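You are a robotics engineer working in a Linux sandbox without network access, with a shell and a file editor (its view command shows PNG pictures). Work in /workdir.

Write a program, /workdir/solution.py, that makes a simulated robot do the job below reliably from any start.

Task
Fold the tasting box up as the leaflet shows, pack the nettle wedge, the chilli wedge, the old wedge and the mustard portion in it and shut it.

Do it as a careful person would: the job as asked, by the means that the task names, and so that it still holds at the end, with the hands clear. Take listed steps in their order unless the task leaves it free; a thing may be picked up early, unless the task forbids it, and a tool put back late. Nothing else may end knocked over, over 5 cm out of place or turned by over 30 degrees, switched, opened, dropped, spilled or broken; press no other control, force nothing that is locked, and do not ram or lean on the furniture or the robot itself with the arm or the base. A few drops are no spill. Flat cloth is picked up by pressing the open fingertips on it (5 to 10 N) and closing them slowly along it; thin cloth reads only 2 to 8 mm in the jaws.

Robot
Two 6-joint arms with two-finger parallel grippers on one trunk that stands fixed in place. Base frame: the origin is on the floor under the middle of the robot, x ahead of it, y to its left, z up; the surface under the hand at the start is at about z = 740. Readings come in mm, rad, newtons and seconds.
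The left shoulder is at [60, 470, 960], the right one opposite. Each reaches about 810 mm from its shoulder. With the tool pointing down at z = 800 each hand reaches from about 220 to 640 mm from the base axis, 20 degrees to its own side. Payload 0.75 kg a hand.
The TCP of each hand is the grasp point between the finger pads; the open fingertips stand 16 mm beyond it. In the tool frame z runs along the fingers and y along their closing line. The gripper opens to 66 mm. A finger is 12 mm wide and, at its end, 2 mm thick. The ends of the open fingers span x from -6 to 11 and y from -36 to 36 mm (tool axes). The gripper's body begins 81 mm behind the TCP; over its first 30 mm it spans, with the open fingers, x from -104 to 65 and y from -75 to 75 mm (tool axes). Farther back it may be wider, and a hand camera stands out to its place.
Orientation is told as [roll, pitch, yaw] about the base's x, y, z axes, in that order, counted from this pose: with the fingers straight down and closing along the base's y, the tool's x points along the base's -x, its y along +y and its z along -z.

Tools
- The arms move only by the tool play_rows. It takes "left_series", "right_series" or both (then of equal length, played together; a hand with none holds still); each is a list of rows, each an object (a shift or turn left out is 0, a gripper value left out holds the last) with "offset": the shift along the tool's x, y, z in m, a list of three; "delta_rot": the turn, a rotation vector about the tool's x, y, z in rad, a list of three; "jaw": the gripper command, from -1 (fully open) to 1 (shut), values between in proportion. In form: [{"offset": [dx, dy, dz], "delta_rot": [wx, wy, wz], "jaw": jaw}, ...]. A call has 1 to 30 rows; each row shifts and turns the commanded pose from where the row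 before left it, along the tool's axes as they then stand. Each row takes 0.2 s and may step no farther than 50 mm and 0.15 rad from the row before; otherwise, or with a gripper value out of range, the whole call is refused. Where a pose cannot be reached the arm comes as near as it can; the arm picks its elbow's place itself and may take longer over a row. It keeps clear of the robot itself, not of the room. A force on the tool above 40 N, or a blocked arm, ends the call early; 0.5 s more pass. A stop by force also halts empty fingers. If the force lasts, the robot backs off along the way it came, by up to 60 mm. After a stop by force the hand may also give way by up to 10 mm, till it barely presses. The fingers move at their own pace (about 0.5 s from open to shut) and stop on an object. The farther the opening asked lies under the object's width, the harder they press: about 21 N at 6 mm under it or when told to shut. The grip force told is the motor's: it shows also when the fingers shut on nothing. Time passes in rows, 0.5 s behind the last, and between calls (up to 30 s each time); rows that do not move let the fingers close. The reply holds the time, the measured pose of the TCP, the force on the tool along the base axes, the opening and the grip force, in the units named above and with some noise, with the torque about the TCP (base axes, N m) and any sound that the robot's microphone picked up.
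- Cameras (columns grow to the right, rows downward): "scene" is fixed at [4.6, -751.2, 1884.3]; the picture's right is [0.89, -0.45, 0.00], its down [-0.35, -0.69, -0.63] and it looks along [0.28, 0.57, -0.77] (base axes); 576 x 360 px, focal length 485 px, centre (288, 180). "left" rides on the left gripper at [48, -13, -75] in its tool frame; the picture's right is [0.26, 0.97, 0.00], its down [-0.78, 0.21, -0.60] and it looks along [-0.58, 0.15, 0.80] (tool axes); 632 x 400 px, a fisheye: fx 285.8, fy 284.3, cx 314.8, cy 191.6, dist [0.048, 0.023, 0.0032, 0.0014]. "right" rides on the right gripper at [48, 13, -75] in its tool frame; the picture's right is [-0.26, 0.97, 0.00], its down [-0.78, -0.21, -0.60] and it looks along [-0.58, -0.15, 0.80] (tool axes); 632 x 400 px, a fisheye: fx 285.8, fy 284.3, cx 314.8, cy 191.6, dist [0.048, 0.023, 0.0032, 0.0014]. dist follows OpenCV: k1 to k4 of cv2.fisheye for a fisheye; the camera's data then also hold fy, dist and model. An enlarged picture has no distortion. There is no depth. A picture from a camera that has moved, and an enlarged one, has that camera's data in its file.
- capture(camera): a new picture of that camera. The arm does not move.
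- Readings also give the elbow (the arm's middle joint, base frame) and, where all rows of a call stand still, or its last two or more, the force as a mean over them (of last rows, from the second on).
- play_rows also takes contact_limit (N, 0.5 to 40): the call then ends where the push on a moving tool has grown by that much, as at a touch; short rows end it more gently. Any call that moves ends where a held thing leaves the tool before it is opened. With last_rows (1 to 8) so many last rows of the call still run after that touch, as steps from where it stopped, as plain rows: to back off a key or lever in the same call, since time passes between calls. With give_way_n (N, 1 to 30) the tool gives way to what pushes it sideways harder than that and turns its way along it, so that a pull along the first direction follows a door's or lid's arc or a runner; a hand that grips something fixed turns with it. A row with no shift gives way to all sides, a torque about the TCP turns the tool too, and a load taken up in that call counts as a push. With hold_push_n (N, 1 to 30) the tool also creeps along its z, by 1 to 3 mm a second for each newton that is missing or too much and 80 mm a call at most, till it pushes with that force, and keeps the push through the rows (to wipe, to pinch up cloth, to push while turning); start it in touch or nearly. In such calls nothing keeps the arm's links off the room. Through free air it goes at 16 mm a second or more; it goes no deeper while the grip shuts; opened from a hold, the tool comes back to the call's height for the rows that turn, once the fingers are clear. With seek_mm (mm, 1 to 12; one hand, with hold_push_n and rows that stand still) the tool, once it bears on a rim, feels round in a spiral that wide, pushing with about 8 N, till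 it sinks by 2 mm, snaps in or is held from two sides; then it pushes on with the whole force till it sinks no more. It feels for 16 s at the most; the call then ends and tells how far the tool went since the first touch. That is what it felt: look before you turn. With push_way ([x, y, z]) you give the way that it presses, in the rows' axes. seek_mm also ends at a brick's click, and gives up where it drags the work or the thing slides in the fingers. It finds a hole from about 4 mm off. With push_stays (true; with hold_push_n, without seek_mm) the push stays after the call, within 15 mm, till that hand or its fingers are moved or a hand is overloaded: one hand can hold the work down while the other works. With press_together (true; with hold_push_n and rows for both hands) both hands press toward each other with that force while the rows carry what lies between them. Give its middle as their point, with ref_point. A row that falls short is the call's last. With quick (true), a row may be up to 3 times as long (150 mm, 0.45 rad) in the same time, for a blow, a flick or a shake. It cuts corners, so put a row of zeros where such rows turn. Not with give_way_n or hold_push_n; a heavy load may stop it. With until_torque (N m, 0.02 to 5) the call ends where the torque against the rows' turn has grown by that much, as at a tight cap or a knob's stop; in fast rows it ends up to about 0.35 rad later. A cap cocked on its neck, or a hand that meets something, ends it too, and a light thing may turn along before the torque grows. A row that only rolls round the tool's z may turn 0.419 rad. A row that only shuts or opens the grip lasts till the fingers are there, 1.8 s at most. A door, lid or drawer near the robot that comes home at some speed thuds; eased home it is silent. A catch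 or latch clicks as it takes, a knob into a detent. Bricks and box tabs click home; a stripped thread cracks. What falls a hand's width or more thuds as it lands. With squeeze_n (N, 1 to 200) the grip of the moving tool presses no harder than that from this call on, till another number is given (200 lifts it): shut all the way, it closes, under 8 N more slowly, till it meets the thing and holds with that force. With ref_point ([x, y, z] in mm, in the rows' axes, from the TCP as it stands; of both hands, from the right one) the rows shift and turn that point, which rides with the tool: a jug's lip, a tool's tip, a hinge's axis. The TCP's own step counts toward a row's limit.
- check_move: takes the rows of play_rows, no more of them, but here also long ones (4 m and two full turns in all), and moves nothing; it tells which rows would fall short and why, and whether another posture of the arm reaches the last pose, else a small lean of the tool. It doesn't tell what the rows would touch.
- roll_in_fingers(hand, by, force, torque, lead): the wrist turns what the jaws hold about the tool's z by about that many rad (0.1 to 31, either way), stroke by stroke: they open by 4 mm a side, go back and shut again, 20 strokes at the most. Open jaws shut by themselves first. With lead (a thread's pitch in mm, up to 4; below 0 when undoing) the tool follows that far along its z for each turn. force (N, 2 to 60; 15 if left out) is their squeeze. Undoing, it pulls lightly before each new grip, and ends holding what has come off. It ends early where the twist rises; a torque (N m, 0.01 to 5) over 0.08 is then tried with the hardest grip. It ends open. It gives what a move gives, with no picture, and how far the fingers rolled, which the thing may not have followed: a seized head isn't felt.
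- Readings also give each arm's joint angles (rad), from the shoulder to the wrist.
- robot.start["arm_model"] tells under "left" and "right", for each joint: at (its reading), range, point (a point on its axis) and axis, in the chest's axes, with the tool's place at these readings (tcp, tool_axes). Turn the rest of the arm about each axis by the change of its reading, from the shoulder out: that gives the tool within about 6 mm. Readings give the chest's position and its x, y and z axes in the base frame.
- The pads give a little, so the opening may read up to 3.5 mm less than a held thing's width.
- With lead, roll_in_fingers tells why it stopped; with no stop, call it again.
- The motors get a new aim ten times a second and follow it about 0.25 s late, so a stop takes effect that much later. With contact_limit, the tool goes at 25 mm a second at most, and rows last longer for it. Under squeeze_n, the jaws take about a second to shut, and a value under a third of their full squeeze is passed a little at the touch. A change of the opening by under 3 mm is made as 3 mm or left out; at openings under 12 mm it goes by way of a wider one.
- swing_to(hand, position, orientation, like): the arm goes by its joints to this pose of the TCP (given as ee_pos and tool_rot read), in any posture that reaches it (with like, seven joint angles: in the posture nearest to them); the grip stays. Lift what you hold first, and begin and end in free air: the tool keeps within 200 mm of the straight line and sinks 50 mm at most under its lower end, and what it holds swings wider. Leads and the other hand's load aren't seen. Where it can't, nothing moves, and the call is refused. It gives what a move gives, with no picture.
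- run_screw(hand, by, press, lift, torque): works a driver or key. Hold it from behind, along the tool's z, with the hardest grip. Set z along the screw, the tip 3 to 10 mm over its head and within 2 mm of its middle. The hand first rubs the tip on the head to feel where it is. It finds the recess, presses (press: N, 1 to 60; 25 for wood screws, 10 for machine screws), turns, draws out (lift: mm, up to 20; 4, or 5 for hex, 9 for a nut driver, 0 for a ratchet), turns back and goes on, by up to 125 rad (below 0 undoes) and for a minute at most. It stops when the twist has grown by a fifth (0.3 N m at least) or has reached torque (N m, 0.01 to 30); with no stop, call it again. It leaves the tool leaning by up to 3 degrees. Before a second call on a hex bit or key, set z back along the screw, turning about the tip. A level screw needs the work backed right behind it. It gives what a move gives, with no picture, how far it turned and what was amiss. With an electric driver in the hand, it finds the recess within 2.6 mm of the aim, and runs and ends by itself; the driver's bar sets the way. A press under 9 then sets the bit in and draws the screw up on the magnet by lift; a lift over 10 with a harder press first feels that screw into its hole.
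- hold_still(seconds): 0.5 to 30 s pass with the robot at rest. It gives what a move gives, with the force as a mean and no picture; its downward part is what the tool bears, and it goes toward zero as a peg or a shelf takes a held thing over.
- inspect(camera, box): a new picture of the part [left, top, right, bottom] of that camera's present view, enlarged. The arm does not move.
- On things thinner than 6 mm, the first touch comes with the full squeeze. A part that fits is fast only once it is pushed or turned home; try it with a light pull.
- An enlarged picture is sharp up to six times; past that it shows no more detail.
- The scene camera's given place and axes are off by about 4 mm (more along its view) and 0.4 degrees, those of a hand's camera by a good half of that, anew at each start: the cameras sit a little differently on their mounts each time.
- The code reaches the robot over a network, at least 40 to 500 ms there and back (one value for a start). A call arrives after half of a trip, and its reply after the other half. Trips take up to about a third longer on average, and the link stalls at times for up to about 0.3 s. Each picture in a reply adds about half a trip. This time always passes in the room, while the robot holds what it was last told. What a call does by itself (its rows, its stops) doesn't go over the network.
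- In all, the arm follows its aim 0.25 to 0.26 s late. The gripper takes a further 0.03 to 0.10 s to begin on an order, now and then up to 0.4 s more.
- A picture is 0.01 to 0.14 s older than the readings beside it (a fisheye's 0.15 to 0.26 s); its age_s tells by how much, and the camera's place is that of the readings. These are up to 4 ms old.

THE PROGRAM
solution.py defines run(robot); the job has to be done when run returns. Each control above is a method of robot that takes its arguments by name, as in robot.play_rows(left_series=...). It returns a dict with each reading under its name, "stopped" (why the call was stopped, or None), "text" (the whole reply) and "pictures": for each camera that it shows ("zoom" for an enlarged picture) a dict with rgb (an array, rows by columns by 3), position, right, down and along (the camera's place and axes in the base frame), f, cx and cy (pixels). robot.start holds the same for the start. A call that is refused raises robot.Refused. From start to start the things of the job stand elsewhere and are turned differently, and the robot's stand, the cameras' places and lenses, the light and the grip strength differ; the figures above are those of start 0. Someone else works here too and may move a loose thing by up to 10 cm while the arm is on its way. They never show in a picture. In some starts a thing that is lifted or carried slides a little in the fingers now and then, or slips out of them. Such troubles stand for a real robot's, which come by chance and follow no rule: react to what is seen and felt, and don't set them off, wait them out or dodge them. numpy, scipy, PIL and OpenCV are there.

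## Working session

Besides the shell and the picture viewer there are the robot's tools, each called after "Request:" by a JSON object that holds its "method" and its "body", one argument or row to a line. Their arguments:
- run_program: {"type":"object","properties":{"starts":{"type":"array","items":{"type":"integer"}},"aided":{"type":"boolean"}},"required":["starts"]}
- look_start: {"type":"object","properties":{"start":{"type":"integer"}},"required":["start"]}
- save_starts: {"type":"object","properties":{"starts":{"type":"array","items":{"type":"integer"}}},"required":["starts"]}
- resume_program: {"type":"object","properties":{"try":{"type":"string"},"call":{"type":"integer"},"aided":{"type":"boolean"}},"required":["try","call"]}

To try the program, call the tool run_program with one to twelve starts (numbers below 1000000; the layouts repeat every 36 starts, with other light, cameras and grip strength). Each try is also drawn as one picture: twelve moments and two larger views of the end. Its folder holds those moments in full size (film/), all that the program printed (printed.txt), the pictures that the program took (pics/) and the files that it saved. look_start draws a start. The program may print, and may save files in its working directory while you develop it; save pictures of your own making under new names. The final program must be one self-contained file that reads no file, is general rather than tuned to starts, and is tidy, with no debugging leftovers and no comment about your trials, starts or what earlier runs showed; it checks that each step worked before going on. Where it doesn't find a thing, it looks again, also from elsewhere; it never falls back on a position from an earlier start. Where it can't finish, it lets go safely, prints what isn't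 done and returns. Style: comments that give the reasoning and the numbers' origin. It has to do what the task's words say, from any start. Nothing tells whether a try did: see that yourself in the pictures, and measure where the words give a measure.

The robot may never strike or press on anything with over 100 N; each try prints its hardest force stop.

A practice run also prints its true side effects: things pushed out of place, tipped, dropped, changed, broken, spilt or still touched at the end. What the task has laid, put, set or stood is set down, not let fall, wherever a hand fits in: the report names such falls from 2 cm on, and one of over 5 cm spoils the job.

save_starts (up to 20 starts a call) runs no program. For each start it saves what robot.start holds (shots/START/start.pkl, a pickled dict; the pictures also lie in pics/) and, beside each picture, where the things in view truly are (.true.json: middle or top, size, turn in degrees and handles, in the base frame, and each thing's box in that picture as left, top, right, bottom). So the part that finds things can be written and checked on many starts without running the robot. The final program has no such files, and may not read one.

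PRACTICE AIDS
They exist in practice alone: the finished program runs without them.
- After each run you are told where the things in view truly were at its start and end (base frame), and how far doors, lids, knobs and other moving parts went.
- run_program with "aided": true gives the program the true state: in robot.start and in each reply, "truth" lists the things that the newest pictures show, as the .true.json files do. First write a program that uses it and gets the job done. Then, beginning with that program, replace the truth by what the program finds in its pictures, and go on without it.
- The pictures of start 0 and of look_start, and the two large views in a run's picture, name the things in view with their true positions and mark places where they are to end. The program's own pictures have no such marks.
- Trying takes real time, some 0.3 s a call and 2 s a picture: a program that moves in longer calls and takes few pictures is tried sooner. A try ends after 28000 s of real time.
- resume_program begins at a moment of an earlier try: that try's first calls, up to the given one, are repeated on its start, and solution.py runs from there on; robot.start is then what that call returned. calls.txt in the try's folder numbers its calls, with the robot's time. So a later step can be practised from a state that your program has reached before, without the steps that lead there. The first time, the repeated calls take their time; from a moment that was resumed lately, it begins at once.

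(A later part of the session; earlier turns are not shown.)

```bash
cd /workdir; cat dev/src/40_blank.py dev/src/45_items.py
```

```text
# ---------------------------------------------------------------------------------------------
# Fitting the box to pictures, and calibrating the arms and cameras on the flat blank
# ---------------------------------------------------------------------------------------------

def first_hit(moves, eye, points):
    """How far the rays from the eye through the points go before they meet card; else inf."""
    rays = unit(points - eye)
    nearest = np.full(len(rays), np.inf)
    for name, move in moves.items():
        panel, start, way = PANELS[name], apply(inverse(move), eye), rays @ move[:3, :3]
        reach = (CARD / 2 - start[2]) / (way[:, 2] + 1e-9)
        inside = ((start + way * reach[:, None]) @ panel.outward.T < panel.bounds + 0.1).all(1)
        nearest = np.where(inside & (reach > 0), np.minimum(nearest, reach), nearest)
    return nearest


class Contours:
    """The points of the panels' edges that a view should show, and the borders found near them."""

    def __init__(self, view, shape, names=PANELS):
        self.view, moves, eye = view, shape.moves(), view.T[:3, 3]
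        parts = []
        for name in names:
            panel, R = PANELS[name], moves[name][:3, :3]
            middle, out = apply(moves[name], panel.rim), panel.rim_out @ R.T
            along = np.cross(R[:, 2], out)
            across = unit(np.cross(middle - eye, along))
            across *= np.sign((across * out).sum(1))[:, None]
            # Of the card's two faces, the one that lies farther out in the picture makes the contour.
            local = panel.rim + np.sign(across @ R[:, 2])[:, None] * UP * CARD / 2
            parts.append((np.full(len(local), name), local, apply(moves[name], local), along, across,
                          (across * out).sum(1) < 0.12))
        owner, local, X, along, across, edge_on = (np.concatenate(part) for part in zip(*parts))
        depth = np.linalg.norm(X - eye, axis=1)
        behind = np.minimum(*(first_hit(moves, eye, X + d * across) for d in (1, 5))) - depth
        shows = (first_hit(moves, eye, X - 2.5 * across) > depth - 10) & (behind > 18)
        shows &= ~(edge_on & np.isfinite(behind))
        self.owner, self.local, self.on_card = owner[shows], local[shows], np.isfinite(behind[shows])
        X, along, across = X[shows], along[shows], across[shows]
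        self.px, self.unhidden = view.project(X), view.unhidden(X)
        self.tangent = view.project(X + along) - self.px
        self.normal = unit(self.tangent[:, ::-1] * (-1, 1))
        self.normal *= np.sign((self.normal * (view.project(X + across) - self.px)).sum(1))[:, None]

    def borders(self, steps):
        """How sharp a border there is at each step (half pixels) outward from each point.

        Against the table the card shows by its colour; against other card an upright panel
        shows by its shade. Means along the edge smooth out the flutes, 8 mm apart.
        """
        view = self.view
        px = (self.px[:, None, None] + self.normal[:, None, None] * steps[:, None, None]
              + self.tangent[:, None, None] * vec(-2.7, 0, 2.7)[:, None])
        card, green, light = (np.nan_to_num(view.sample(image, px).mean(2))
                              for image in (view.card, view.green, view.light))
        inner, outer = np.s_[:, :-12], np.s_[:, 12:]
        # Grey beyond the card is the floor past the table's edge, unless it is the robot.
        against_table = (card[:, 4:-8] - card[:, 8:-4]) * (
            (green[outer] > 0.65) | (self.unhidden[:, None] & (card[outer] < 0.4) & (light[outer] > 0)))
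        against_card = (light[:, 8:-4] - light[:, 4:-8]) * 2 * (card[outer] > 0.65) * (
            light[outer] - light[inner] > 0.1)
        return np.where(self.on_card[:, None], against_card, against_table) * (card[inner] > 0.65)

    def match(self, reach):
        """Move the pixels onto the borders within so many pixels; drop the points without one."""
        steps = np.arange(-reach - 3, reach + 3.01, 0.5)
        sharp = self.borders(steps)
        rows, best = np.arange(len(sharp)), sharp.argmax(1)
        found = (sharp[rows, best] > 0.15) & (best > 0) & (best < sharp.shape[1] - 1)
        best = np.clip(best, 1, sharp.shape[1] - 2)
        a, b, c = (sharp[rows, best + k] for k in (-1, 0, 1))
        shift = steps[best + 6] + 0.5 * np.clip(0.5 * (a - c) / (a - 2 * b + c - 1e-9), -1, 1)
        self.px = self.px + self.normal * shift[:, None]
        for key in ("owner", "local", "on_card", "px", "normal"):
            setattr(self, key, getattr(self, key)[found])
        self.names, self.index = np.unique(self.owner, return_inverse=True)
        return self

    def misfit(self, moves, T=None):
        """How far (pixels) the model's points lie from the borders found."""
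        M = np.reshape([moves[name] for name in self.names], (-1, 4, 4))[self.index]
        X = np.einsum("nij,nj->ni", M[:, :3, :3], self.local) + M[:, :3, 3]
        # A border of shade may lie on either side of the cut edge, so it counts for less.
        return ((self.view.project(X, T) - self.px) * self.normal).sum(1) / (1 + 1.5 * self.on_card)


def robust_fit(residuals, x, prior, spread, scale, rounds=4):
    """Gauss-Newton with Cauchy weights of the given scale, and a prior on every parameter."""
    x = np.array(x, float)
    for _ in range(rounds):
        r = residuals(x)
        J = np.stack([(residuals(x + d) - r) / 1e-3 for d in np.eye(len(x)) * 1e-3], 1)
        w = 1 / (1 + (r / scale) ** 2) / scale ** 2
        H = J.T @ (J * w[:, None]) + np.diag(1 / spread ** 2)
        x -= np.linalg.solve(H, J.T @ (w * r) + (x - prior) / spread ** 2)
    return x, np.linalg.inv(H)


def search(view, shape, turns):
    """Rough place of the box in a wide view: card inside its outline and table around it."""
    x, y, card = view.on_table(view.card)
    evidence = ((card > 0.65) * 1.0 - (view.on_table(view.green)[2] > 0.65)).astype(np.float32)
    ray = shape.frame[:3, 3] - view.T[:3, 3]
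    best = (-np.inf, None)
    for yaw in shape.place[2] + rad(np.arange(-turns, turns + 1, 2)):
        mask = np.zeros((221, 221), np.uint8)
        for name, move in Shape((0, 0, yaw), shape.angles).moves().items():
            corners = apply(move, PANELS[name].corners)
            shadow = corners - np.outer((corners[:, 2] - TABLE) / ray[2], ray)
            cv2.fillPoly(mask, [np.round(shadow[:, 1::-1] / 4 + 110).astype(np.int32)], 1)
        kernel = (2.0 * mask - cv2.dilate(mask, np.ones((13, 13), np.uint8))).astype(np.float32)
        score = cv2.filter2D(evidence, -1, kernel, borderType=cv2.BORDER_CONSTANT) / mask.sum()
        at = np.unravel_index(score.argmax(), score.shape)
        if score[at] > best[0]:
            best = (score[at], Shape((x[at], y[at], yaw), shape.angles))
    return best


def evidence(view, shape, names):
    """How much speaks for some panels being where the shape has them: the card that they alone
    account for (in patches of 16 pixels), less the background that they would hide, and the points of
    their edges that lie on a border of shade."""
    moves, eye = shape.moves(), view.T[:3, 3]
    others = {name: move for name, move in moves.items() if name not in names}
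    total = 0.0
    for name in names:
        X = apply(moves[name], PANELS[name].face)
        X = X[np.isinf(first_hit(others, eye, X))]
        px = view.project(X)
        area = np.abs(np.linalg.det(np.stack([view.project(X + 3 * moves[name][:3, k]) - px for k in (0, 1)], 1)))
        card = view.sample(view.card, px)
        bare = (view.sample(view.green, px) > 0.65) | (view.unhidden(X) & (card < 0.4))
        total += area / 16 @ ((card > 0.65) * 1.0 - bare)
    contours = Contours(view, shape, names)
    sharp = contours.borders(np.arange(-4.5, 4.6, 0.5)).max(1, initial=0)[contours.on_card]
    return total + (np.clip(sharp / 0.3, 0, 1) - 0.2).sum()


def with_children(name):
    return [name] + [child for other, panel in PANELS.items() if panel.parent == name
                     for child in with_children(other)]


def refine(views, shape, spreads, reaches, names=PANELS):
    """Fit the place and the angles in `spreads`, which tells how far off each may be."""
    free = list(spreads)
    x = prior = shape.values(free)
    for reach in reaches:
        seen = [Contours(view, shape.with_values(free, x), names).match(reach) for view in views]

        def residuals(x):
            moves = shape.with_values(free, x).moves()
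            return np.concatenate([contours.misfit(moves) for contours in seen])

        x, cover = robust_fit(residuals, x, prior, vec(20, 20, 5, *spreads.values()),
                              max(0.5, reach / 6), rounds=3)
    shape = shape.with_values(free, x)
    shape.doubt = dict(zip(["x", "y", "yaw"] + free, np.sqrt(np.diag(cover))))
    shape.support = int((np.abs(residuals(x)) < 1).sum())
    return shape


def fit_shape(views, shape, ranges, fixed=()):
    """Fit the box to views. `ranges` gives the lowest and highest angle of the creases just worked."""
    unknown = {child for name in ranges for child in with_children(name)}
    loose = [name for name in {**shape.angles, **ranges} if name not in fixed]
    shape = refine(views, shape, {name: 2.0 for name in loose if name not in unknown}, (24, 12, 6, 3),
                   [name for name in PANELS if name not in unknown])
    # A second round, because an ear is only found once its side is, and helps to find the side.
    for _ in range(1 + (len(ranges) > 1)):
        for name, (low, high) in ranges.items():
            def score(angle):
                trial = Shape(shape.place, {**shape.angles, name: angle})
                return sum(evidence(view, trial, with_children(name)) for view in views)

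            shape.angles[name] = max(np.arange(low, high + 1, 3.0), key=score)
    return refine(views, shape, dict.fromkeys(loose, 4.0), (5, 3, 3))


def lock_on(view, blank):
    """Match the flat blank in a view whose camera may be 20 mm and 6 degrees off its given pose."""
    given, centre = view.T, apply(view.T, (0, 0, 90))     # the errors turn about the fingertips
    x, moves = np.zeros(6), blank.moves()
    for reach in (45, 30, 16, 8, 4, 3):
        view.T = small(x, centre) @ given
        contours = Contours(view, blank).match(reach)
        view.T = given
        if len(contours.px) < 30:
            return None

        def residuals(x):
            return contours.misfit(moves, small(x, centre) @ given)

        x, _ = robust_fit(residuals, x, np.zeros(6), vec(4, 4, 4, 1.5, 1.5, 1.5), max(0.5, reach / 6))
    return contours if np.median(np.abs(residuals(x))) < 0.5 else None


# Spreads of the errors, from the task sheet: joint offsets (degrees), then the arm's foot, the
# hand camera and the scene camera (mm and degrees).
ARM_SPREAD = vec(1, 1, 1, 3, 3, 3, 6, 6, 6, 0.5, 0.5, 0.5, 2.5, 2.5, 5, 0.3, 0.3, 0.3)
SCENE_SPREAD = vec(4, 4, 8, 0.4, 0.4, 0.4)


def adjust(arms, shots, scene, place):
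    """Fit all errors and the blank's place to matched outlines.

    `shots` are (hand or None for the scene camera, joints, matched contours). Gives the median
    misfit of each shot in pixels, the scene camera's pose and the blank's place.
    """
    def unpack(x):
        errors = {"left": x[:18], "right": x[18:36]}
        cameras = [arms[h].camera(q, errors[h]) if h else scene @ small(x[36:42])
                   for h, q, _ in shots]
        return errors, cameras, dict.fromkeys(PANELS, flat(x[42], x[43], rad(x[44])))

    def misfits(x):
        _, cameras, moves = unpack(x)
        return [contours.misfit(moves, T) for T, (_, _, contours) in zip(cameras, shots)]

    prior = np.r_[np.zeros(42), place[:2], deg(place[2])]
    # Neighbouring outline points share their errors, so the priors get the weight of ten.
    spread = np.r_[ARM_SPREAD, ARM_SPREAD, SCENE_SPREAD, 50, 50, 10] / 3
    x = prior.copy()
    for scale in (20, 5, 1.5, 0.6, 0.5):
        x, _ = robust_fit(lambda x: np.concatenate(misfits(x)), x, prior, spread, scale, rounds=2)
    for hand, error in unpack(x)[0].items():
        arms[hand].error = error
    return ([np.median(np.abs(r)) for r in misfits(x)], scene @ small(x[36:42]),
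            vec(x[42], x[43], rad(x[44])))


# ---------------------------------------------------------------------------------------------
# Finding the portions in pictures
# ---------------------------------------------------------------------------------------------
# A wedge is a sector 83 mm long and 53 mm wide, the mustard a tub of 53 mm; all are 24 mm high.
# A portion's frame has its origin under its centre of mass, and x toward a wedge's rind.

PORTIONS = ("nettle wedge", "chilli wedge", "old wedge", "mustard portion")
HIGH = 24.0
APEX = 54.0              # from a wedge's point to its centre of mass


def ring(angles, radius, height, x=0):
    return np.stack([x + radius * np.cos(angles), radius * np.sin(angles), np.full(len(angles), height)], 1)


WEDGE = np.vstack([np.vstack([(-APEX, 0, z), ring(rad(np.linspace(-18.6, 18.6, 5)), radius, z, -APEX)])
                   for radius, z in ((81, HIGH), (83, HIGH - 4), (83, 0))])
TUB = np.vstack([ring(rad(np.arange(0, 360, 15)), radius, z) for radius, z in ((26.5, HIGH), (22, 0))])


def silhouette(solid, yaw, eye, spacing):
    """The outline of a solid as it is seen from the eye, on the plane of its top: evenly spaced
    points, and which of 24 ways their normals point."""
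    X = solid @ about_z(yaw).T
    X = eye + (X - eye) * ((eye[2] - HIGH) / (eye[2] - X[:, 2:]))
    hull = cv2.convexHull(X[:, :2].astype(np.float32))[:, 0].astype(float)
    edges = np.roll(hull, -1, 0) - hull
    ends = np.r_[0, np.cumsum(np.linalg.norm(edges, axis=1))]
    s = np.arange(spacing / 2, ends[-1], spacing)
    i = np.searchsorted(ends, s) - 1
    ways = np.round(np.arctan2(-edges[i, 0], edges[i, 1]) / rad(15)).astype(int) % 24
    return hull[i] + unit(edges[i]) * (s - ends[i])[:, None], ways


class Plan:
    """A view laid onto the plane of the portions' tops, within `span` mm of a place, with maps
    of how sharp an edge faces each of 24 ways and has bare table or card beyond it."""

    MARGIN = 110         # the longest way from a wedge's middle to its outline in a slanting view

    def __init__(self, view, centre, span, cell, ground):
        self.view, self.cell, self.pad = view, cell, int(self.MARGIN / cell)
        self.top = ground + HIGH
        self.x, self.y = (c + cell * np.arange(-int(s / cell) - self.pad, int(s / cell) + self.pad + 1)
                          for c, s in zip(centre, np.broadcast_to(span, 2)))
        X = np.stack(np.broadcast_arrays(self.x[:, None], self.y, self.top), -1)
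        px = view.project(X)
        shows = view.unhidden(X.reshape(-1, 3)).reshape(X.shape[:2]) | (view.mount is None)
        # Shadows and glare change the light softly, and the hue hardly at all.
        layers = [view.sample(image, px) for image in (view.hue[..., 0], view.hue[..., 1], 0.4 * view.light)]
        bare = shows & ((view.sample(view.green, px) > 0.5) | (view.sample(view.card, px) > 0.65) & (ground > TABLE))
        blur = max(1.0, np.linalg.norm(view.T[:3, 3] - X[len(X) // 2, X.shape[1] // 2]) / view.lens["f"] / cell * 0.6)
        slopes = np.nan_to_num(np.gradient(cv2.GaussianBlur(np.stack(layers, -1), (0, 0), blur), axis=(0, 1)))
        self.edges = []
        for way in rad(np.arange(0, 360, 15)):
            n = vec(np.cos(way), np.sin(way))
            across, along = (np.linalg.norm(np.tensordot(d, slopes, 1), axis=-1) for d in (n, n[::-1] * (1, -1)))
            beyond = np.roll(bare, -np.round(n * (2 * blur + 3 / cell)).astype(int), (0, 1))
            sharp = np.maximum(across - along, 0) * blur
            self.edges.append((sharp / (sharp + 0.025) * beyond).astype(np.float32))

    def best(self, solid, yaws, rows, columns):
        """The best score and place of a solid with its middle in the given ranges of cells."""
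        eye = self.view.T[:3, 3] - (self.x[sum(rows) // 2], self.y[sum(columns) // 2], self.top - HIGH)
        best = (0.0, None)
        for yaw in yaws:
            points, ways = silhouette(solid, yaw, eye, 2.5 * self.cell)
            cells = np.clip(np.round(points / self.cell).astype(int), -self.pad, self.pad)
            score = sum(self.edges[way][rows[0] + i:rows[1] + i, columns[0] + j:columns[1] + j]
                        for (i, j), way in zip(cells, ways)) / len(ways)
            i, j = np.unravel_index(score.argmax(), score.shape)
            if score[i, j] > best[0]:
                best = (score[i, j], vec(self.x[rows[0] + i], self.y[columns[0] + j], yaw))
        return best

    def tiles(self, size):
        """The area in parts so small that a solid looks alike all over each."""
        cuts = [np.linspace(self.pad, len(a) - self.pad, int((len(a) - 2 * self.pad) * self.cell / size) + 2).astype(int)
                for a in (self.x, self.y)]
        return [(rows, columns) for rows in zip(cuts[0], cuts[0][1:]) for columns in zip(cuts[1], cuts[1][1:])]


def kind_of(view, solid, place, ground):
    """Which portion a matched outline is, by the colour of its top beside the label; or None."""
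    spots = (ring(rad(np.arange(0, 360, 15)), 21, HIGH) if solid is TUB else
             np.array([(x, y * (x + APEX), HIGH) for x in np.arange(-36, -17, 3.0) for y in (-0.15, 0, 0.15)]))
    px = view.project(apply(flat(*place), spots) + UP * (ground - TABLE))
    red, blue, light = (np.median(np.nan_to_num(view.sample(image, px)))
                        for image in (view.hue[..., 0], view.hue[..., 1], view.light - view.table_light))
    if solid is TUB:
        return "mustard portion" if red > -0.12 and red - blue > 0.3 else None
    if red > 0.25:
        return "chilli wedge"
    if red < -0.15:
        return "nettle wedge"
    return "old wedge" if red - blue < 0.25 and light > -0.3 else None


def portions_in(view, centre, span, ground=TABLE):
    """The portions within `span` mm of a place, as (score, name, place), the surest first.

    A portion in full view scores 0.55 to 0.9; edges that only happen to fit score up to 0.4.
    """
    plan, found = Plan(view, centre, span, 2.5, ground), []
    rough = [(*plan.best(solid, yaws, *tile), solid) for tile in plan.tiles(50)
             for solid, yaws in ((WEDGE, rad(np.arange(0, 360, 8))), (TUB, [0]))]
    for score, place, solid in sorted(rough, key=lambda match: -match[0]):
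        if score < 0.36 or any(np.linalg.norm(place[:2] - other[:2]) < 35 for _, _, other in found):
            continue
        plan = Plan(view, place[:2], 6, 1.0, ground)
        turns = rad(np.arange(-9, 10, 1.5)) if solid is WEDGE else np.zeros(1)
        fine, place = plan.best(solid, place[2] + turns, *plan.tiles(50)[0])
        if fine > 0.3:
            found.append(((score + fine) / 2, kind_of(view, solid, place, ground), place))
    return [match for match in found if match[1]]


def footprint(name, place):
    return apply(flat(*place), WEDGE if "wedge" in name else TUB)


def width_of(name):
    """What the jaws read on a portion (mm)."""
    return 34 if "wedge" in name else 50
```

```bash
cd /workdir; cat dev/src/50_robot.py
```

```text
# ---------------------------------------------------------------------------------------------
# Moving and looking
# ---------------------------------------------------------------------------------------------

def grip_axes(pointing, closing):
    """The tool's axes with the fingers pointing one way and closing along (nearly) another."""
    z = unit(pointing)
    y = unit(closing - z * (np.asarray(closing) @ z))
    return np.stack([np.cross(y, z), y, z], 1)


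def hand_axes(lean=(0, 0), roll=0.0):
    """The tool's axes, with its body leaning toward x and y by so many degrees. At a roll of 0
    the jaws close along y and the bulky camera mount sticks out toward x; at 90, toward y."""
    return turn(rad([-lean[1], lean[0], 0])) @ about_z(rad(roll)) @ TOOL_DOWN


def tip_at(point, R, tip=TIP):
    """The tool's pose that puts a point of the fingers at a point."""
    return pose(np.asarray(point, float) - R @ tip, R)


def raised(T, height):
    return pose(UP * height) @ T


def backed(T, distance):
    """The pose T, drawn back along the fingers."""
    return T @ pose(-UP * distance)


class Rig:
    """The robot, with its errors taken out."""

    def __init__(self, robot):
        self.robot = robot
        self.arms = {hand: Arm(hand, robot.start) for hand in HANDS}
        self.scene_picture = robot.start["pictures"]["scene"]
        self.scene = camera_pose(self.scene_picture)
        self.time, self.clicks = 0.0, 0
        self.adrift = set()         # the hands whose command is only roughly known

    def note(self, reply):
        for arm in self.arms.values():
            arm.read(reply)
        self.time = reply["time_s"]
        self.clicks += sum(line.count("click") for line in reply["text"].splitlines() if line.startswith("heard"))
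        return reply

    def swing(self, hand, q):
        """Go to the joints q through free air. Afterwards the robot's own command is known exactly."""
        arm = self.arms[hand]
        goal = arm.idle(q)
        angles = Rotation.from_matrix(goal[:3, :3] @ TOOL_DOWN).as_euler("xyz")
        like = np.insert(q * arm.signs, 2, 0.0)
        self.note(self.robot.swing_to(hand=hand, position=goal[:3, 3].tolist(),
                                      orientation=angles.tolist(), like=like.tolist()))
        arm.restart(goal, q)
        self.adrift.discard(hand)

    def anchor(self, hand):
        """A stop leaves a hand's command somewhere near its measured pose, so it is set anew.
        The robot refuses that while the hands are close together."""
        arm = self.arms[hand]
        try:
            self.swing(hand, arm.q)
        except self.robot.Refused:
            arm.restart(arm.idle(arm.q), arm.q)
            self.adrift.add(hand)

    def play(self, tracks, carrying=False, **options):
        """Play one track of (joints, jaw, push) for each hand named; a shorter one waits at its end."""
        stops = 0
        while True:
            count = max(len(track) for track in tracks.values())
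            tracks = {hand: track + track[-1:] * (count - len(track)) for hand, track in tracks.items()}
            series = {hand + "_series": [self.arms[hand].row(*step) for step in track[:30]]
                      for hand, track in tracks.items()}
            reply = self.note(self.robot.play_rows(**series, **options))
            why = reply["stopped"] or "".join(str(reply[key]) for key in reply if "out of reach" in key)
            if not why and count <= 30:
                return reply
            if not why:
                tracks = {hand: track[30:] for hand, track in tracks.items()}
                continue
            held = {hand: [(arm.aim, None, arm.push)] for hand, arm in self.arms.items()}
            for hand, arm in self.arms.items():
                arm.jaw = None
                self.anchor(hand)
            # Card that gives way between the jaws is taken for a thing that has dropped out.
            stops += 1
            if carrying or "left the tool" not in why or stops > 8:
                raise Stopped(why)
            row = int(re.search(r"row (\d+)", why).group(1)) - 1
            rest = {**held, **{hand: track[row:] for hand, track in tracks.items()}}
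            tracks = {hand: [(self.arms[hand].q, None, track[0][2] * share) for share in (0.35, 0.7)] + track
                      for hand, track in rest.items()}

    def track(self, hand, goals, step=30.0, jaw=None):
        """Joints along straight lines through the goals, `step` mm of the fingertips to a row.

        A goal is a pose, or a pose with the jaws' opening and the force to push with there.
        """
        arm = self.arms[hand]
        q, shift = arm.aim, pose(TIP)
        last, pushed, track = arm.tool(q) @ shift, arm.push, []
        for goal in goals:
            goal, opening, push = goal if isinstance(goal, tuple) else (goal, jaw, np.zeros(3))
            goal = goal @ shift
            distance, angle = gap(last, goal)
            count = int(np.ceil(max(distance / step, angle / 0.11, np.linalg.norm(push - pushed) / 4, 1)))
            for s in np.arange(1, count + 1) / count:
                before, q = q, arm.solve(between(last, goal, s) @ inverse(shift), q)
                if q is None:
                    raise Trouble(f"the {hand} hand cannot reach {np.round(goal[:3, 3])}")
                # With the wrist nearly straight, a short step can be a long way for its joints.
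                parts = int(np.abs(q - before).max() / 0.2) + 1
                track += [(before + (q - before) * (i + 1) / parts, opening, pushed + s * (push - pushed))
                          for i in range(parts)]
            last, pushed = goal, push
        return track

    def joint_track(self, hand, poses, jaw=None):
        """Joints moving evenly through the poses: for free air, where it never meets a limit."""
        arm = self.arms[hand]
        last, track = arm.aim, []
        for goal in poses:
            q = arm.solve(goal)
            if q is None:
                raise Trouble(f"the {hand} hand cannot reach {np.round(goal[:3, 3])}")
            way = [arm.nominal(last + (q - last) * s) for s in np.linspace(0, 1, 13)]
            distance, angle = 12 * np.max([gap(a, b) for a, b in zip(way, way[1:])], 0)
            count = max(1, int(np.ceil(max(distance / 35, angle / 0.11, np.abs(q - last).max() / 0.15))))
            track += [(last + (q - last) * (i + 1) / count, jaw, NONE) for i in range(count)]
            last = q
        return track

    def travel(self, hand, *poses, jaw=None):
        return self.play({hand: self.joint_track(hand, poses, jaw)})

    def go(self, hand, *poses, step=30.0, jaw=None, **options):
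        return self.play({hand: self.track(hand, poses, step, jaw)}, **options)

    def go_both(self, left, right, step=30.0):
        return self.play({"left": self.track("left", left, step), "right": self.track("right", right, step)})

    def settle(self, hand, within=1.0, tries=4):
        """In free air, close in on the pose last aimed at, and learn the sag from what is left."""
        arm = self.arms[hand]
        for _ in range(tries):
            if np.linalg.norm(arm.tip() - apply(arm.tool(arm.aim), TIP)) < within:
                break
            miss = arm.aim - arm.q
            # A joint that has to go on the way it came only needs a little more command; one that
            # has to go back has to cross its whole band of friction.
            arm.way = np.where(np.abs(miss) > rad(0.1), np.sign(miss), arm.way)
            arm.bias = np.clip(arm.bias + 0.5 * miss, -rad(1), rad(1))
            self.play({hand: [(arm.aim, None, NONE)] * 2})

    def back_off(self):
        """Open both hands a little, and draw them back along their fingers."""
        for hand, arm in self.arms.items():
            T, wide = arm.tool(), min(arm.width + 20, 66)
            self.play({hand: [(arm.q, wide, NONE)] * 4}, squeeze_n=200)
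            for way_out in (backed(T, 70), backed(T, 35), raised(T, 50)):
                if arm.solve(way_out) is not None:
                    self.travel(hand, way_out)
                    break

    def look(self, *hands):
        """Views from the hands' cameras, once the arms are at rest."""
        for hand in sorted(self.adrift):
            self.anchor(hand)
        self.note(self.robot.hold_still(seconds=0.5))
        return [View(self.robot.capture(camera=arm.name)["pictures"][arm.name], arm.camera(arm.q), arm.mount)
                for arm in map(self.arms.get, hands)]

    def overview(self, points=None):
        """A view from the scene camera, enlarged to the points if there are any."""
        if points is None:
            return View(self.robot.capture(camera="scene")["pictures"]["scene"], self.scene)
        px = View(self.scene_picture, self.scene).project(np.asarray(points))
        size = self.scene_picture["rgb"].shape[1::-1]
        low = np.clip(px.min(0) - 9, 0, np.subtract(size, 40))
        high = np.clip(px.max(0) + 9, low + 40, size)
        reply = self.robot.inspect(camera="scene", box=[int(v) for v in (*low, *high)])
        return View(reply["pictures"]["zoom"], self.scene)

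    def rest_pose(self, hand):
        """High up on the hand's own side, out of the scene camera's way."""
        return tip_at((330, 400 * self.arms[hand].side, 960), TOOL_DOWN)

    def rest(self):
        self.play({hand: self.joint_track(hand, [self.rest_pose(hand)]) for hand in HANDS})

    def make_way(self, hand):
        """Take the other hand out of the middle."""
        other = OTHER[hand]
        if abs(self.arms[other].tip()[1]) < 300:
            self.travel(other, self.rest_pose(other))

    def calibration_poses(self, hand, blank):
        """Poses over the blank that move every joint and keep much of the outline in view."""
        arm = self.arms[hand]
        middle = apply(blank, (0, 40 if hand == "left" else -190, 0))
        poses = []
        # Tips' shift out from the robot and toward the hand's side, height, tilt toward the
        # other side, tilt away from the robot, and roll of the hand (degrees).
        for out, aside, height, across, away, roll in (
                (-70, 30, 190, 0, -15, 0), (-20, 60, 150, 35, -15, 30), (-60, 40, 110, 45, 0, 80),
                (10, 20, 130, 35, 10, 110), (-30, 20, 170, 10, 10, 60), (-90, -60, 120, 20, -20, 20),
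                (-60, -40, 90, 35, -10, -35), (-20, -20, 140, 30, 10, -90), (-90, 50, 100, 5, -25, -30)):
            point = middle + (out, aside * arm.side, height)
            point[0] = np.clip(point[0], 310, 470)
            R = turn(rad([-across * arm.side, -away, 0])) @ about_z(rad(roll) * arm.side) @ TOOL_DOWN
            for _ in range(12):
                q = arm.solve(tip_at(point, R))
                if q is not None and q[2] > 0.6:
                    poses.append(tip_at(point, R))
                    break
                point += 15 * unit((arm.shoulder - point) * (1, 1, 0))
        return poses

    def close_ups(self, shape):
        """Two enlarged scene views, one of each half of the box."""
        corners = shape.corners()
        v = apply(inverse(shape.frame), corners)[:, 1]
        return [self.overview(part) for part in (corners[v > -160], corners[v < -90])]

    def find(self, shape, turns=60):
        """The box, wherever it may be, from the scene camera."""
        score, shape = search(self.overview(), shape, turns)
        if score < 0.35:
            raise Trouble("the box is not to be seen")
        return refine(self.close_ups(shape), shape, {}, (24, 12, 6, 3, 3))

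    def calibrate(self):
        """Learn the arms' and cameras' errors from views of the flat blank; gives its place."""
        for hand in HANDS:
            self.swing(hand, self.arms[hand].solve(self.rest_pose(hand)))
        for _ in range(3):
            blank = self.find(Shape((400, 0, 0)))
            shots = [(None, None, lock_on(view, blank)) for view in self.close_ups(blank)]
            for hand, arm in self.arms.items():
                for T in self.calibration_poses(hand, blank.frame):
                    self.travel(hand, T)
                    view, = self.look(hand)
                    shots.append((hand, arm.q, lock_on(view, blank)))
                self.travel(hand, self.rest_pose(hand))
            # The views only belong together if nobody has moved the blank meanwhile.
            if np.abs((self.find(blank).place - blank.place) * (1, 1, 300)).max() > 1.5:
                continue
            shots = [shot for shot in shots if shot[2] is not None]
            given = camera_pose(self.scene_picture)
            misfit, self.scene, place = adjust(self.arms, shots, given, blank.place)
            shots = [shot for shot, m in zip(shots, misfit) if m < 0.8]
            if all(sum(shot[0] == hand for shot in shots) >= 5 for hand in HANDS):
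                misfit, self.scene, place = adjust(self.arms, shots, given, place)
                log('cal', len(shots), np.round(np.array(misfit) * 100), [np.round(a.error, 1) for a in self.arms.values()])
                return Shape(place)
        raise Trouble("the arms could not be calibrated on the blank")
```

```bash
cd /workdir; sed -n 1,270p dev/src/60_fold.py
```

```text
# ---------------------------------------------------------------------------------------------
# Folding
# ---------------------------------------------------------------------------------------------

def astride(F, lean, tilt, toward, mount):
    """The tool's axes with the jaws closing across the crease F.

    The hand leans in over the crease by `lean`, and along it by `tilt` toward the direction
    `toward`; its bulky camera mount sticks out that way if `mount` is 1, and the other way if -1.
    """
    s = np.sign(F[:3, 1] @ toward)
    x = vec(0, -s * mount, 0)
    return (F[:3, :3] @ about_y(-rad(lean)) @ turn(vec(-s * rad(tilt), 0, 0))
            @ np.stack([x, np.cross(-UP, x), -UP], 1))


def fingertip(R, jaw=0, toward=UP):
    """The lowest corner, in the tool frame, of the pad of the finger that lies `toward`."""
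    return vec(3 - 7 * np.clip(R[2, 0] * 20, -1, 1), np.sign(R[:, 1] @ toward) * jaw / 2, 16)


def finger_at(F, point, R, jaw=0, which=1):
    """The pose that puts the outer (1) or inner (-1) finger at a point of the crease frame F."""
    return tip_at(apply(F, point), R, fingertip(R, jaw, which * F[:3, 0]))


class Folder:
    """Folds the box with both hands, and keeps track of its shape."""

    def __init__(self, rig, shape):
        self.rig, self.shape = rig, shape
        self.fixed = []             # creases that are locked, and hidden inside the front wall
        self.middle = 0.0           # the place along v that the work is at
        self.holder = None

    def angle(self, name):
        return self.shape.angles.get(name, 0.0)

    def crease(self, name, at):
        """The frame of a crease whose parent panel lies flat, at a place along it."""
        C = PANELS[name].crease.copy()
        C[int(abs(C[1, 1]) > 0.5), 3] = at
        return self.shape.frame @ C

    def own_side(self, hand):
        return V * self.rig.arms[hand].side

    def finger(self, hand, F, which=1):
        """Where a finger is, in the frame F."""
        arm = self.rig.arms[hand]
        T = inverse(F) @ arm.tool()
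        return apply(T, fingertip(T[:3, :3], arm.width, U * which))

    # Looking

    def watch_pose(self, hand):
        """High over the work, the camera looking across it between the open fingers."""
        side = self.rig.arms[hand].side
        point = apply(self.shape.frame, (-20, self.middle + 135 * side, 230))
        return tip_at(point, hand_axes((0, 15 * side), -90 * side))

    def withdraw(self):
        self.rig.play({hand: self.rig.joint_track(hand, [self.watch_pose(hand)], 66) for hand in HANDS})

    def see(self, guesses=({},), **ranges):
        """Measure the box anew. `ranges` are those of the creases that may have moved far; where
        several of one chain may have, their search starts from the best of some `guesses`."""
        moved = list({child: None for name in ranges for child in with_children(name)})
        for _ in range(3):
            self.withdraw()
            views = self.rig.look(*HANDS)
            shapes = [Shape(self.shape.place, {**self.shape.angles, **guess}) for guess in guesses]
            if len(shapes) > 1:
                shapes.sort(key=lambda shape: -sum(evidence(view, shape, moved) for view in views))
            shape = fit_shape(views, shapes[0], ranges, self.fixed)
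            dev_seen(self, views, shape, ranges)
            if shape.support > 120:
                self.shape = shape
                return
            self.rig.rest()
            self.shape = self.rig.find(self.shape, 30)
        raise Trouble("the box cannot be made out")

    # Holding and pushing

    def hold(self, hand, at, jaw=40, tilt=30, press=24):
        """Press a flat panel onto the table. The pads only grip up to a tilt of about 35 degrees."""
        F = self.shape.frame @ crease((*at, 0), U)
        R = astride(F, 0, tilt, self.own_side(hand), 1)
        self.rig.travel(hand, finger_at(F, UP * 100, R), jaw=jaw)
        self.rig.go(hand, finger_at(F, UP * 14, R), step=20)
        self.rig.settle(hand)
        self.rig.go(hand, finger_at(F, UP * 4.3, R), *[(finger_at(F, UP * CARD, R), jaw, -press * UP)] * 2, step=5)
        self.holder = (hand, press)

    def pinch_front(self):
        """Hold the tray by its locked front wall."""
        T = self.shape.frame @ tip_at((0, 93, 36), TOOL_DOWN)
        self.rig.travel("left", raised(T, 90), jaw=40)
        self.rig.go("left", T, step=20)
        self.rig.go("left", *[(T, 0, NONE)] * 4, (T, 0, -6 * UP))
        self.holder = ("left", 6)

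    def release(self):
        if self.holder:
            arm = self.rig.arms[self.holder[0]]
            T, self.holder = arm.tool(arm.aim), None
            self.rig.go(arm.name, *[(T, max(arm.jaw or 0, 40), NONE)] * 3, raised(T, 100))

    def work(self, *goals, step=5, **options):
        """Move the free hand, while the holder pushes back against it so that the box stays put."""
        holder, press = self.holder
        track = self.rig.track(OTHER[holder], goals, step)
        aim = self.rig.arms[holder].aim
        return self.rig.play({OTHER[holder]: track,
                              holder: [(aim, None, -press * UP - 0.7 * push * (1, 1, 0)) for _, _, push in track]},
                             **options)

    def start_fold(self, name, at, top=30):
        """Give a panel that lies flat its first bend.

        One finger presses on the card just inside the crease, the other is squeezed against the
        panel's cut edge, and the hand leans over, so that friction takes the edge up with it.
        """
        hand = OTHER[self.holder[0]]
        rig, arm, F, length = self.rig, self.rig.arms[hand], self.crease(name, at), PANELS[name].length
        out, wide = F[:3, 0], length + 10.5
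        # The jaws are never told to shut, so that they do not snap if the edge slips off the pad.
        tight = length - 12
        toward = self.own_side(hand) if abs(out[0]) > 0.5 else U

        def outer(x, z, lean=-4):
            return finger_at(F, (x, 0, z), astride(F, lean, 0, toward, 1), wide, 1)

        above = outer(length - 15, 80, 0)
        rig.travel(hand, above, jaw=wide)
        rig.go(hand, outer(length + 5, 25), outer(length + 5, 6), step=20)
        rig.settle(hand, 0.8)
        # The edge is only 2.8 mm high, so the outer finger feels for it along the table.
        feel = -4 * UP - 5 * out
        self.work((outer(length + 5, 1), wide, NONE), (outer(length + 4, 0), wide, -4 * UP),
                  *[(outer(length, 0), wide, feel)] * 3)
        edge = self.finger(hand, F)[0]
        dev_note(self, hand, F, 'edge')

        def inner(lean):
            return finger_at(F, (edge - wide, 0, CARD), astride(F, lean, 0, toward, 1), wide, -1)

        self.work((outer(edge, 0, -3), wide, feel), *[(inner(-2), wide, feel - 4 * UP)] * 2)
        self.work(*[(inner(-2), tight, feel - 4 * UP)] * 6, squeeze_n=5)
        push = -24 * UP - 3 * out
        self.work((inner(-0.5), tight, -12 * UP - 4 * out), (inner(0), tight, push))
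        # The edge creeps along the pad all the while, so the rest is done in one go.
        leans = [lean for lean in range(3, top + 1, 3) if arm.solve(inner(lean + 1), arm.aim) is not None]
        self.work(*[(inner(lean), tight, push) for lean in [0, 0] + leans], step=8, squeeze_n=13)
        dev_note(self, hand, F, f'top {leans[-1]}')
        self.work((inner(leans[-1] * 0.7), tight, push), (inner(leans[-1] * 0.4), tight, -12 * UP), step=8)
        dev_note(self, hand, F, f'back')
        T, wide = arm.tool(), min(arm.width + 8, 66)
        self.work(*[(T, wide, -12 * UP)] * 3, (T, wide, NONE), (pose(UP * 30) @ T, wide, NONE),
                  step=15, squeeze_n=200)
        rig.go(hand, above)

    def push_over(self, name, at, top, dwell=10):
        """Push a side or wing over to `top` degrees with the pad of the outer finger, and hold it
        there: the crease creeps for about ten seconds."""
        hand = OTHER[self.holder[0]]
        rig, F, length, start = self.rig, self.crease(name, at), PANELS[name].length, self.angle(name)
        # The hand has to lean away from the holder: along the crease if it can, else back from it.
        along = abs(F[:3, 1] @ V) > 0.5
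        R, jaw = (astride(F, -6, 42, self.own_side(hand), -1), 66) if along else (astride(F, -38, 0, U, 1), 0)
        radius = length - 11

        def pad(x, z):
            return finger_at(F, (x, 0, z), R, jaw)

        def arc(angle, r=radius, force=0):
            c, s = np.cos(rad(angle)), np.sin(rad(angle))
            return pad(r * c + CARD / 2 * s, CARD / 2 * (1 - c) + r * s), jaw, force * (F[:3, :3] @ vec(-s, 0, c))

        behind = max(length * np.cos(rad(start)) + 8, 12)
        low = pad(behind, np.interp(start, (10, 20, 70), (2, 4, 30)))
        rig.travel(hand, backed(low, 120), jaw=jaw)
        rig.go(hand, low, step=20)
        rig.settle(hand)
        # While the panel is low the finger rises with its edge, which would otherwise jam on the pad.
        way = [(8, radius - 2, 0), (20, radius - 6, 0), (40, radius - 6, 0), (60, radius - 4, 0),
               (80, radius, 1), (100, radius, 2), (120, radius, 3)]
        rig.go(hand, *[arc(*step) for step in way if start - 15 < step[0] < top - 5], arc(top, force=4), step=5)
        dev_note(self, hand, F, 'top')
        force, since, reached = 4.0, None, 0.0
        for _ in range(40):
            x, _, z = self.finger(hand, F)
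            angle = deg(np.arctan2(z - CARD / 2, x)) + 2
            reached = max(reached, angle)
            if since is None and angle > top - 1.5:
                since, force = rig.time, force * 0.75
            if since is not None and rig.time - since > dwell:
                break
            force = np.clip(force + np.clip(0.4 * (top - angle), -3, 2), 0, 20)
            rig.go(hand, arc(top, force=force))
        dev_note(self, hand, F, f'held {reached:.0f} f{force:.0f}')
        rig.go(hand, *[arc(angle) for angle in (120, 100, 80, 65) if angle < top], backed(pad(25, 40), 90), step=10)
        return reached

    def fold_ear(self, name, top, dwell):
        """Swing an ear of a standing side nearly back against it; it springs back to about square.

        The pad pushes low down: higher up it would tip the side in and jam the ear on the floor.
        """
        hand = OTHER[self.holder[0]]
        rig, frame, start = self.rig, self.shape.frame, self.angle(name) - 8
        s, t = np.sign(PANELS[name].crease[:2, 3])
        jaw, radius = 50, 47

        def arc(angle, clear=0, up=0):
            c, n = np.cos(rad(angle)), np.sin(rad(angle))
            normal = vec(s * c, t * n, 0)
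            lean = np.interp(angle, (0, 90, 160), (7, 0, -17))
            R = turn(rad([0, lean * s, 0])) @ hand_axes((0, 36 * t), -90 * t)
            # The pad meets the ear with a corner: it is 14 mm wide and 2 mm thick.
            off = 7 * abs(R[:, 0] @ normal) + 2 * max(-c, 0) + CARD / 2 + clear
            point = vec(s * (92.5 - radius * n), t * (93.2 + radius * c), 13 + angle / 20 + up)
            return frame @ tip_at(point + off * normal, R, TIP + (0, np.sign(R[0, 1] * s) * jaw / 2, 0))

        rig.travel(hand, arc(start, 17, 65), jaw=jaw)
        rig.go(hand, arc(start, 15), step=20)
        rig.go(hand, *[arc(angle) for angle in np.linspace(start, top, 14)], step=8)
        dev_note(self, hand, frame, 'round')
        rig.note(rig.robot.hold_still(seconds=dwell))
        dev_note(self, hand, frame, 'held')
        rig.go(hand, *[arc(angle) for angle in (140, 120, 100, 80, 65)], arc(65, 0, 70), step=20)

    def nudge(self, name):
        """Stand a side upright again; friction in its crease leaves it some 8 degrees of play."""
        hand = OTHER[self.holder[0]]
        rig, s, t = self.rig, np.sign(PANELS[name].crease[0, 3]), self.rig.arms[hand].side
        R = hand_axes((5 * s, 30 * t), -90 * t)

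        def at(clear, z):
            return self.shape.frame @ tip_at((s * (93 + clear), 45 * t, z), R, TIP + (0, np.sign(R[0, 1] * s) * 33, 0))

        rig.travel(hand, at(22, 90), jaw=66)
        rig.go(hand, at(22, 38), step=20)
        rig.go(hand, at(-3, 38), at(-3, 38), step=6)
        dev_note(self, hand, self.shape.frame, 'nudge')
        rig.go(hand, at(15, 38), at(15, 90), step=20)

    def lift_edge(self, name, length, top=42, push=10):
        """Raise a long panel by the friction of a pad on its edge; its long lever makes that light."""
        hand = OTHER[self.holder[0]]
        rig, F = self.rig, self.crease(name, 0)

        def at(angle, clear=0, force=0, down=0, up=0):
            c, s = np.cos(rad(angle)), np.sin(rad(angle))
            R = turn(F[:3, 1] * rad(np.interp(angle, (0, 22, 42), (8, -16, -22)))) @ self.shape.frame[:3, :3] @ TOOL_DOWN
            point = ((length + clear) * c + CARD / 2 * s, 0, CARD / 2 * (1 - c) + (length + clear) * s + up)
            return finger_at(F, point, R, 34), 34, -force * (F[:3, 0] * c + UP * s) - down * UP

        rig.travel(hand, at(0, 12, up=100)[0], jaw=34)
        rig.go(hand, at(0, 10, up=10), step=20)
        rig.settle(hand, 0.8)
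        self.work(at(0, 9, up=1), at(0, 7, 0, 3), at(0, 0, 2, 3), *[at(0, 0, push, 3)] * 2)
        dev_note(self, hand, F, 'edge')
        self.work(*[at(angle, 0, push) for angle in np.linspace(0, top, 9)[1:]], step=10)
        dev_note(self, hand, F, 'top')
        self.work(at(top - 10, 0, push / 2), at(top - 20, 12), at(top - 20, 14, up=60), step=12)
```

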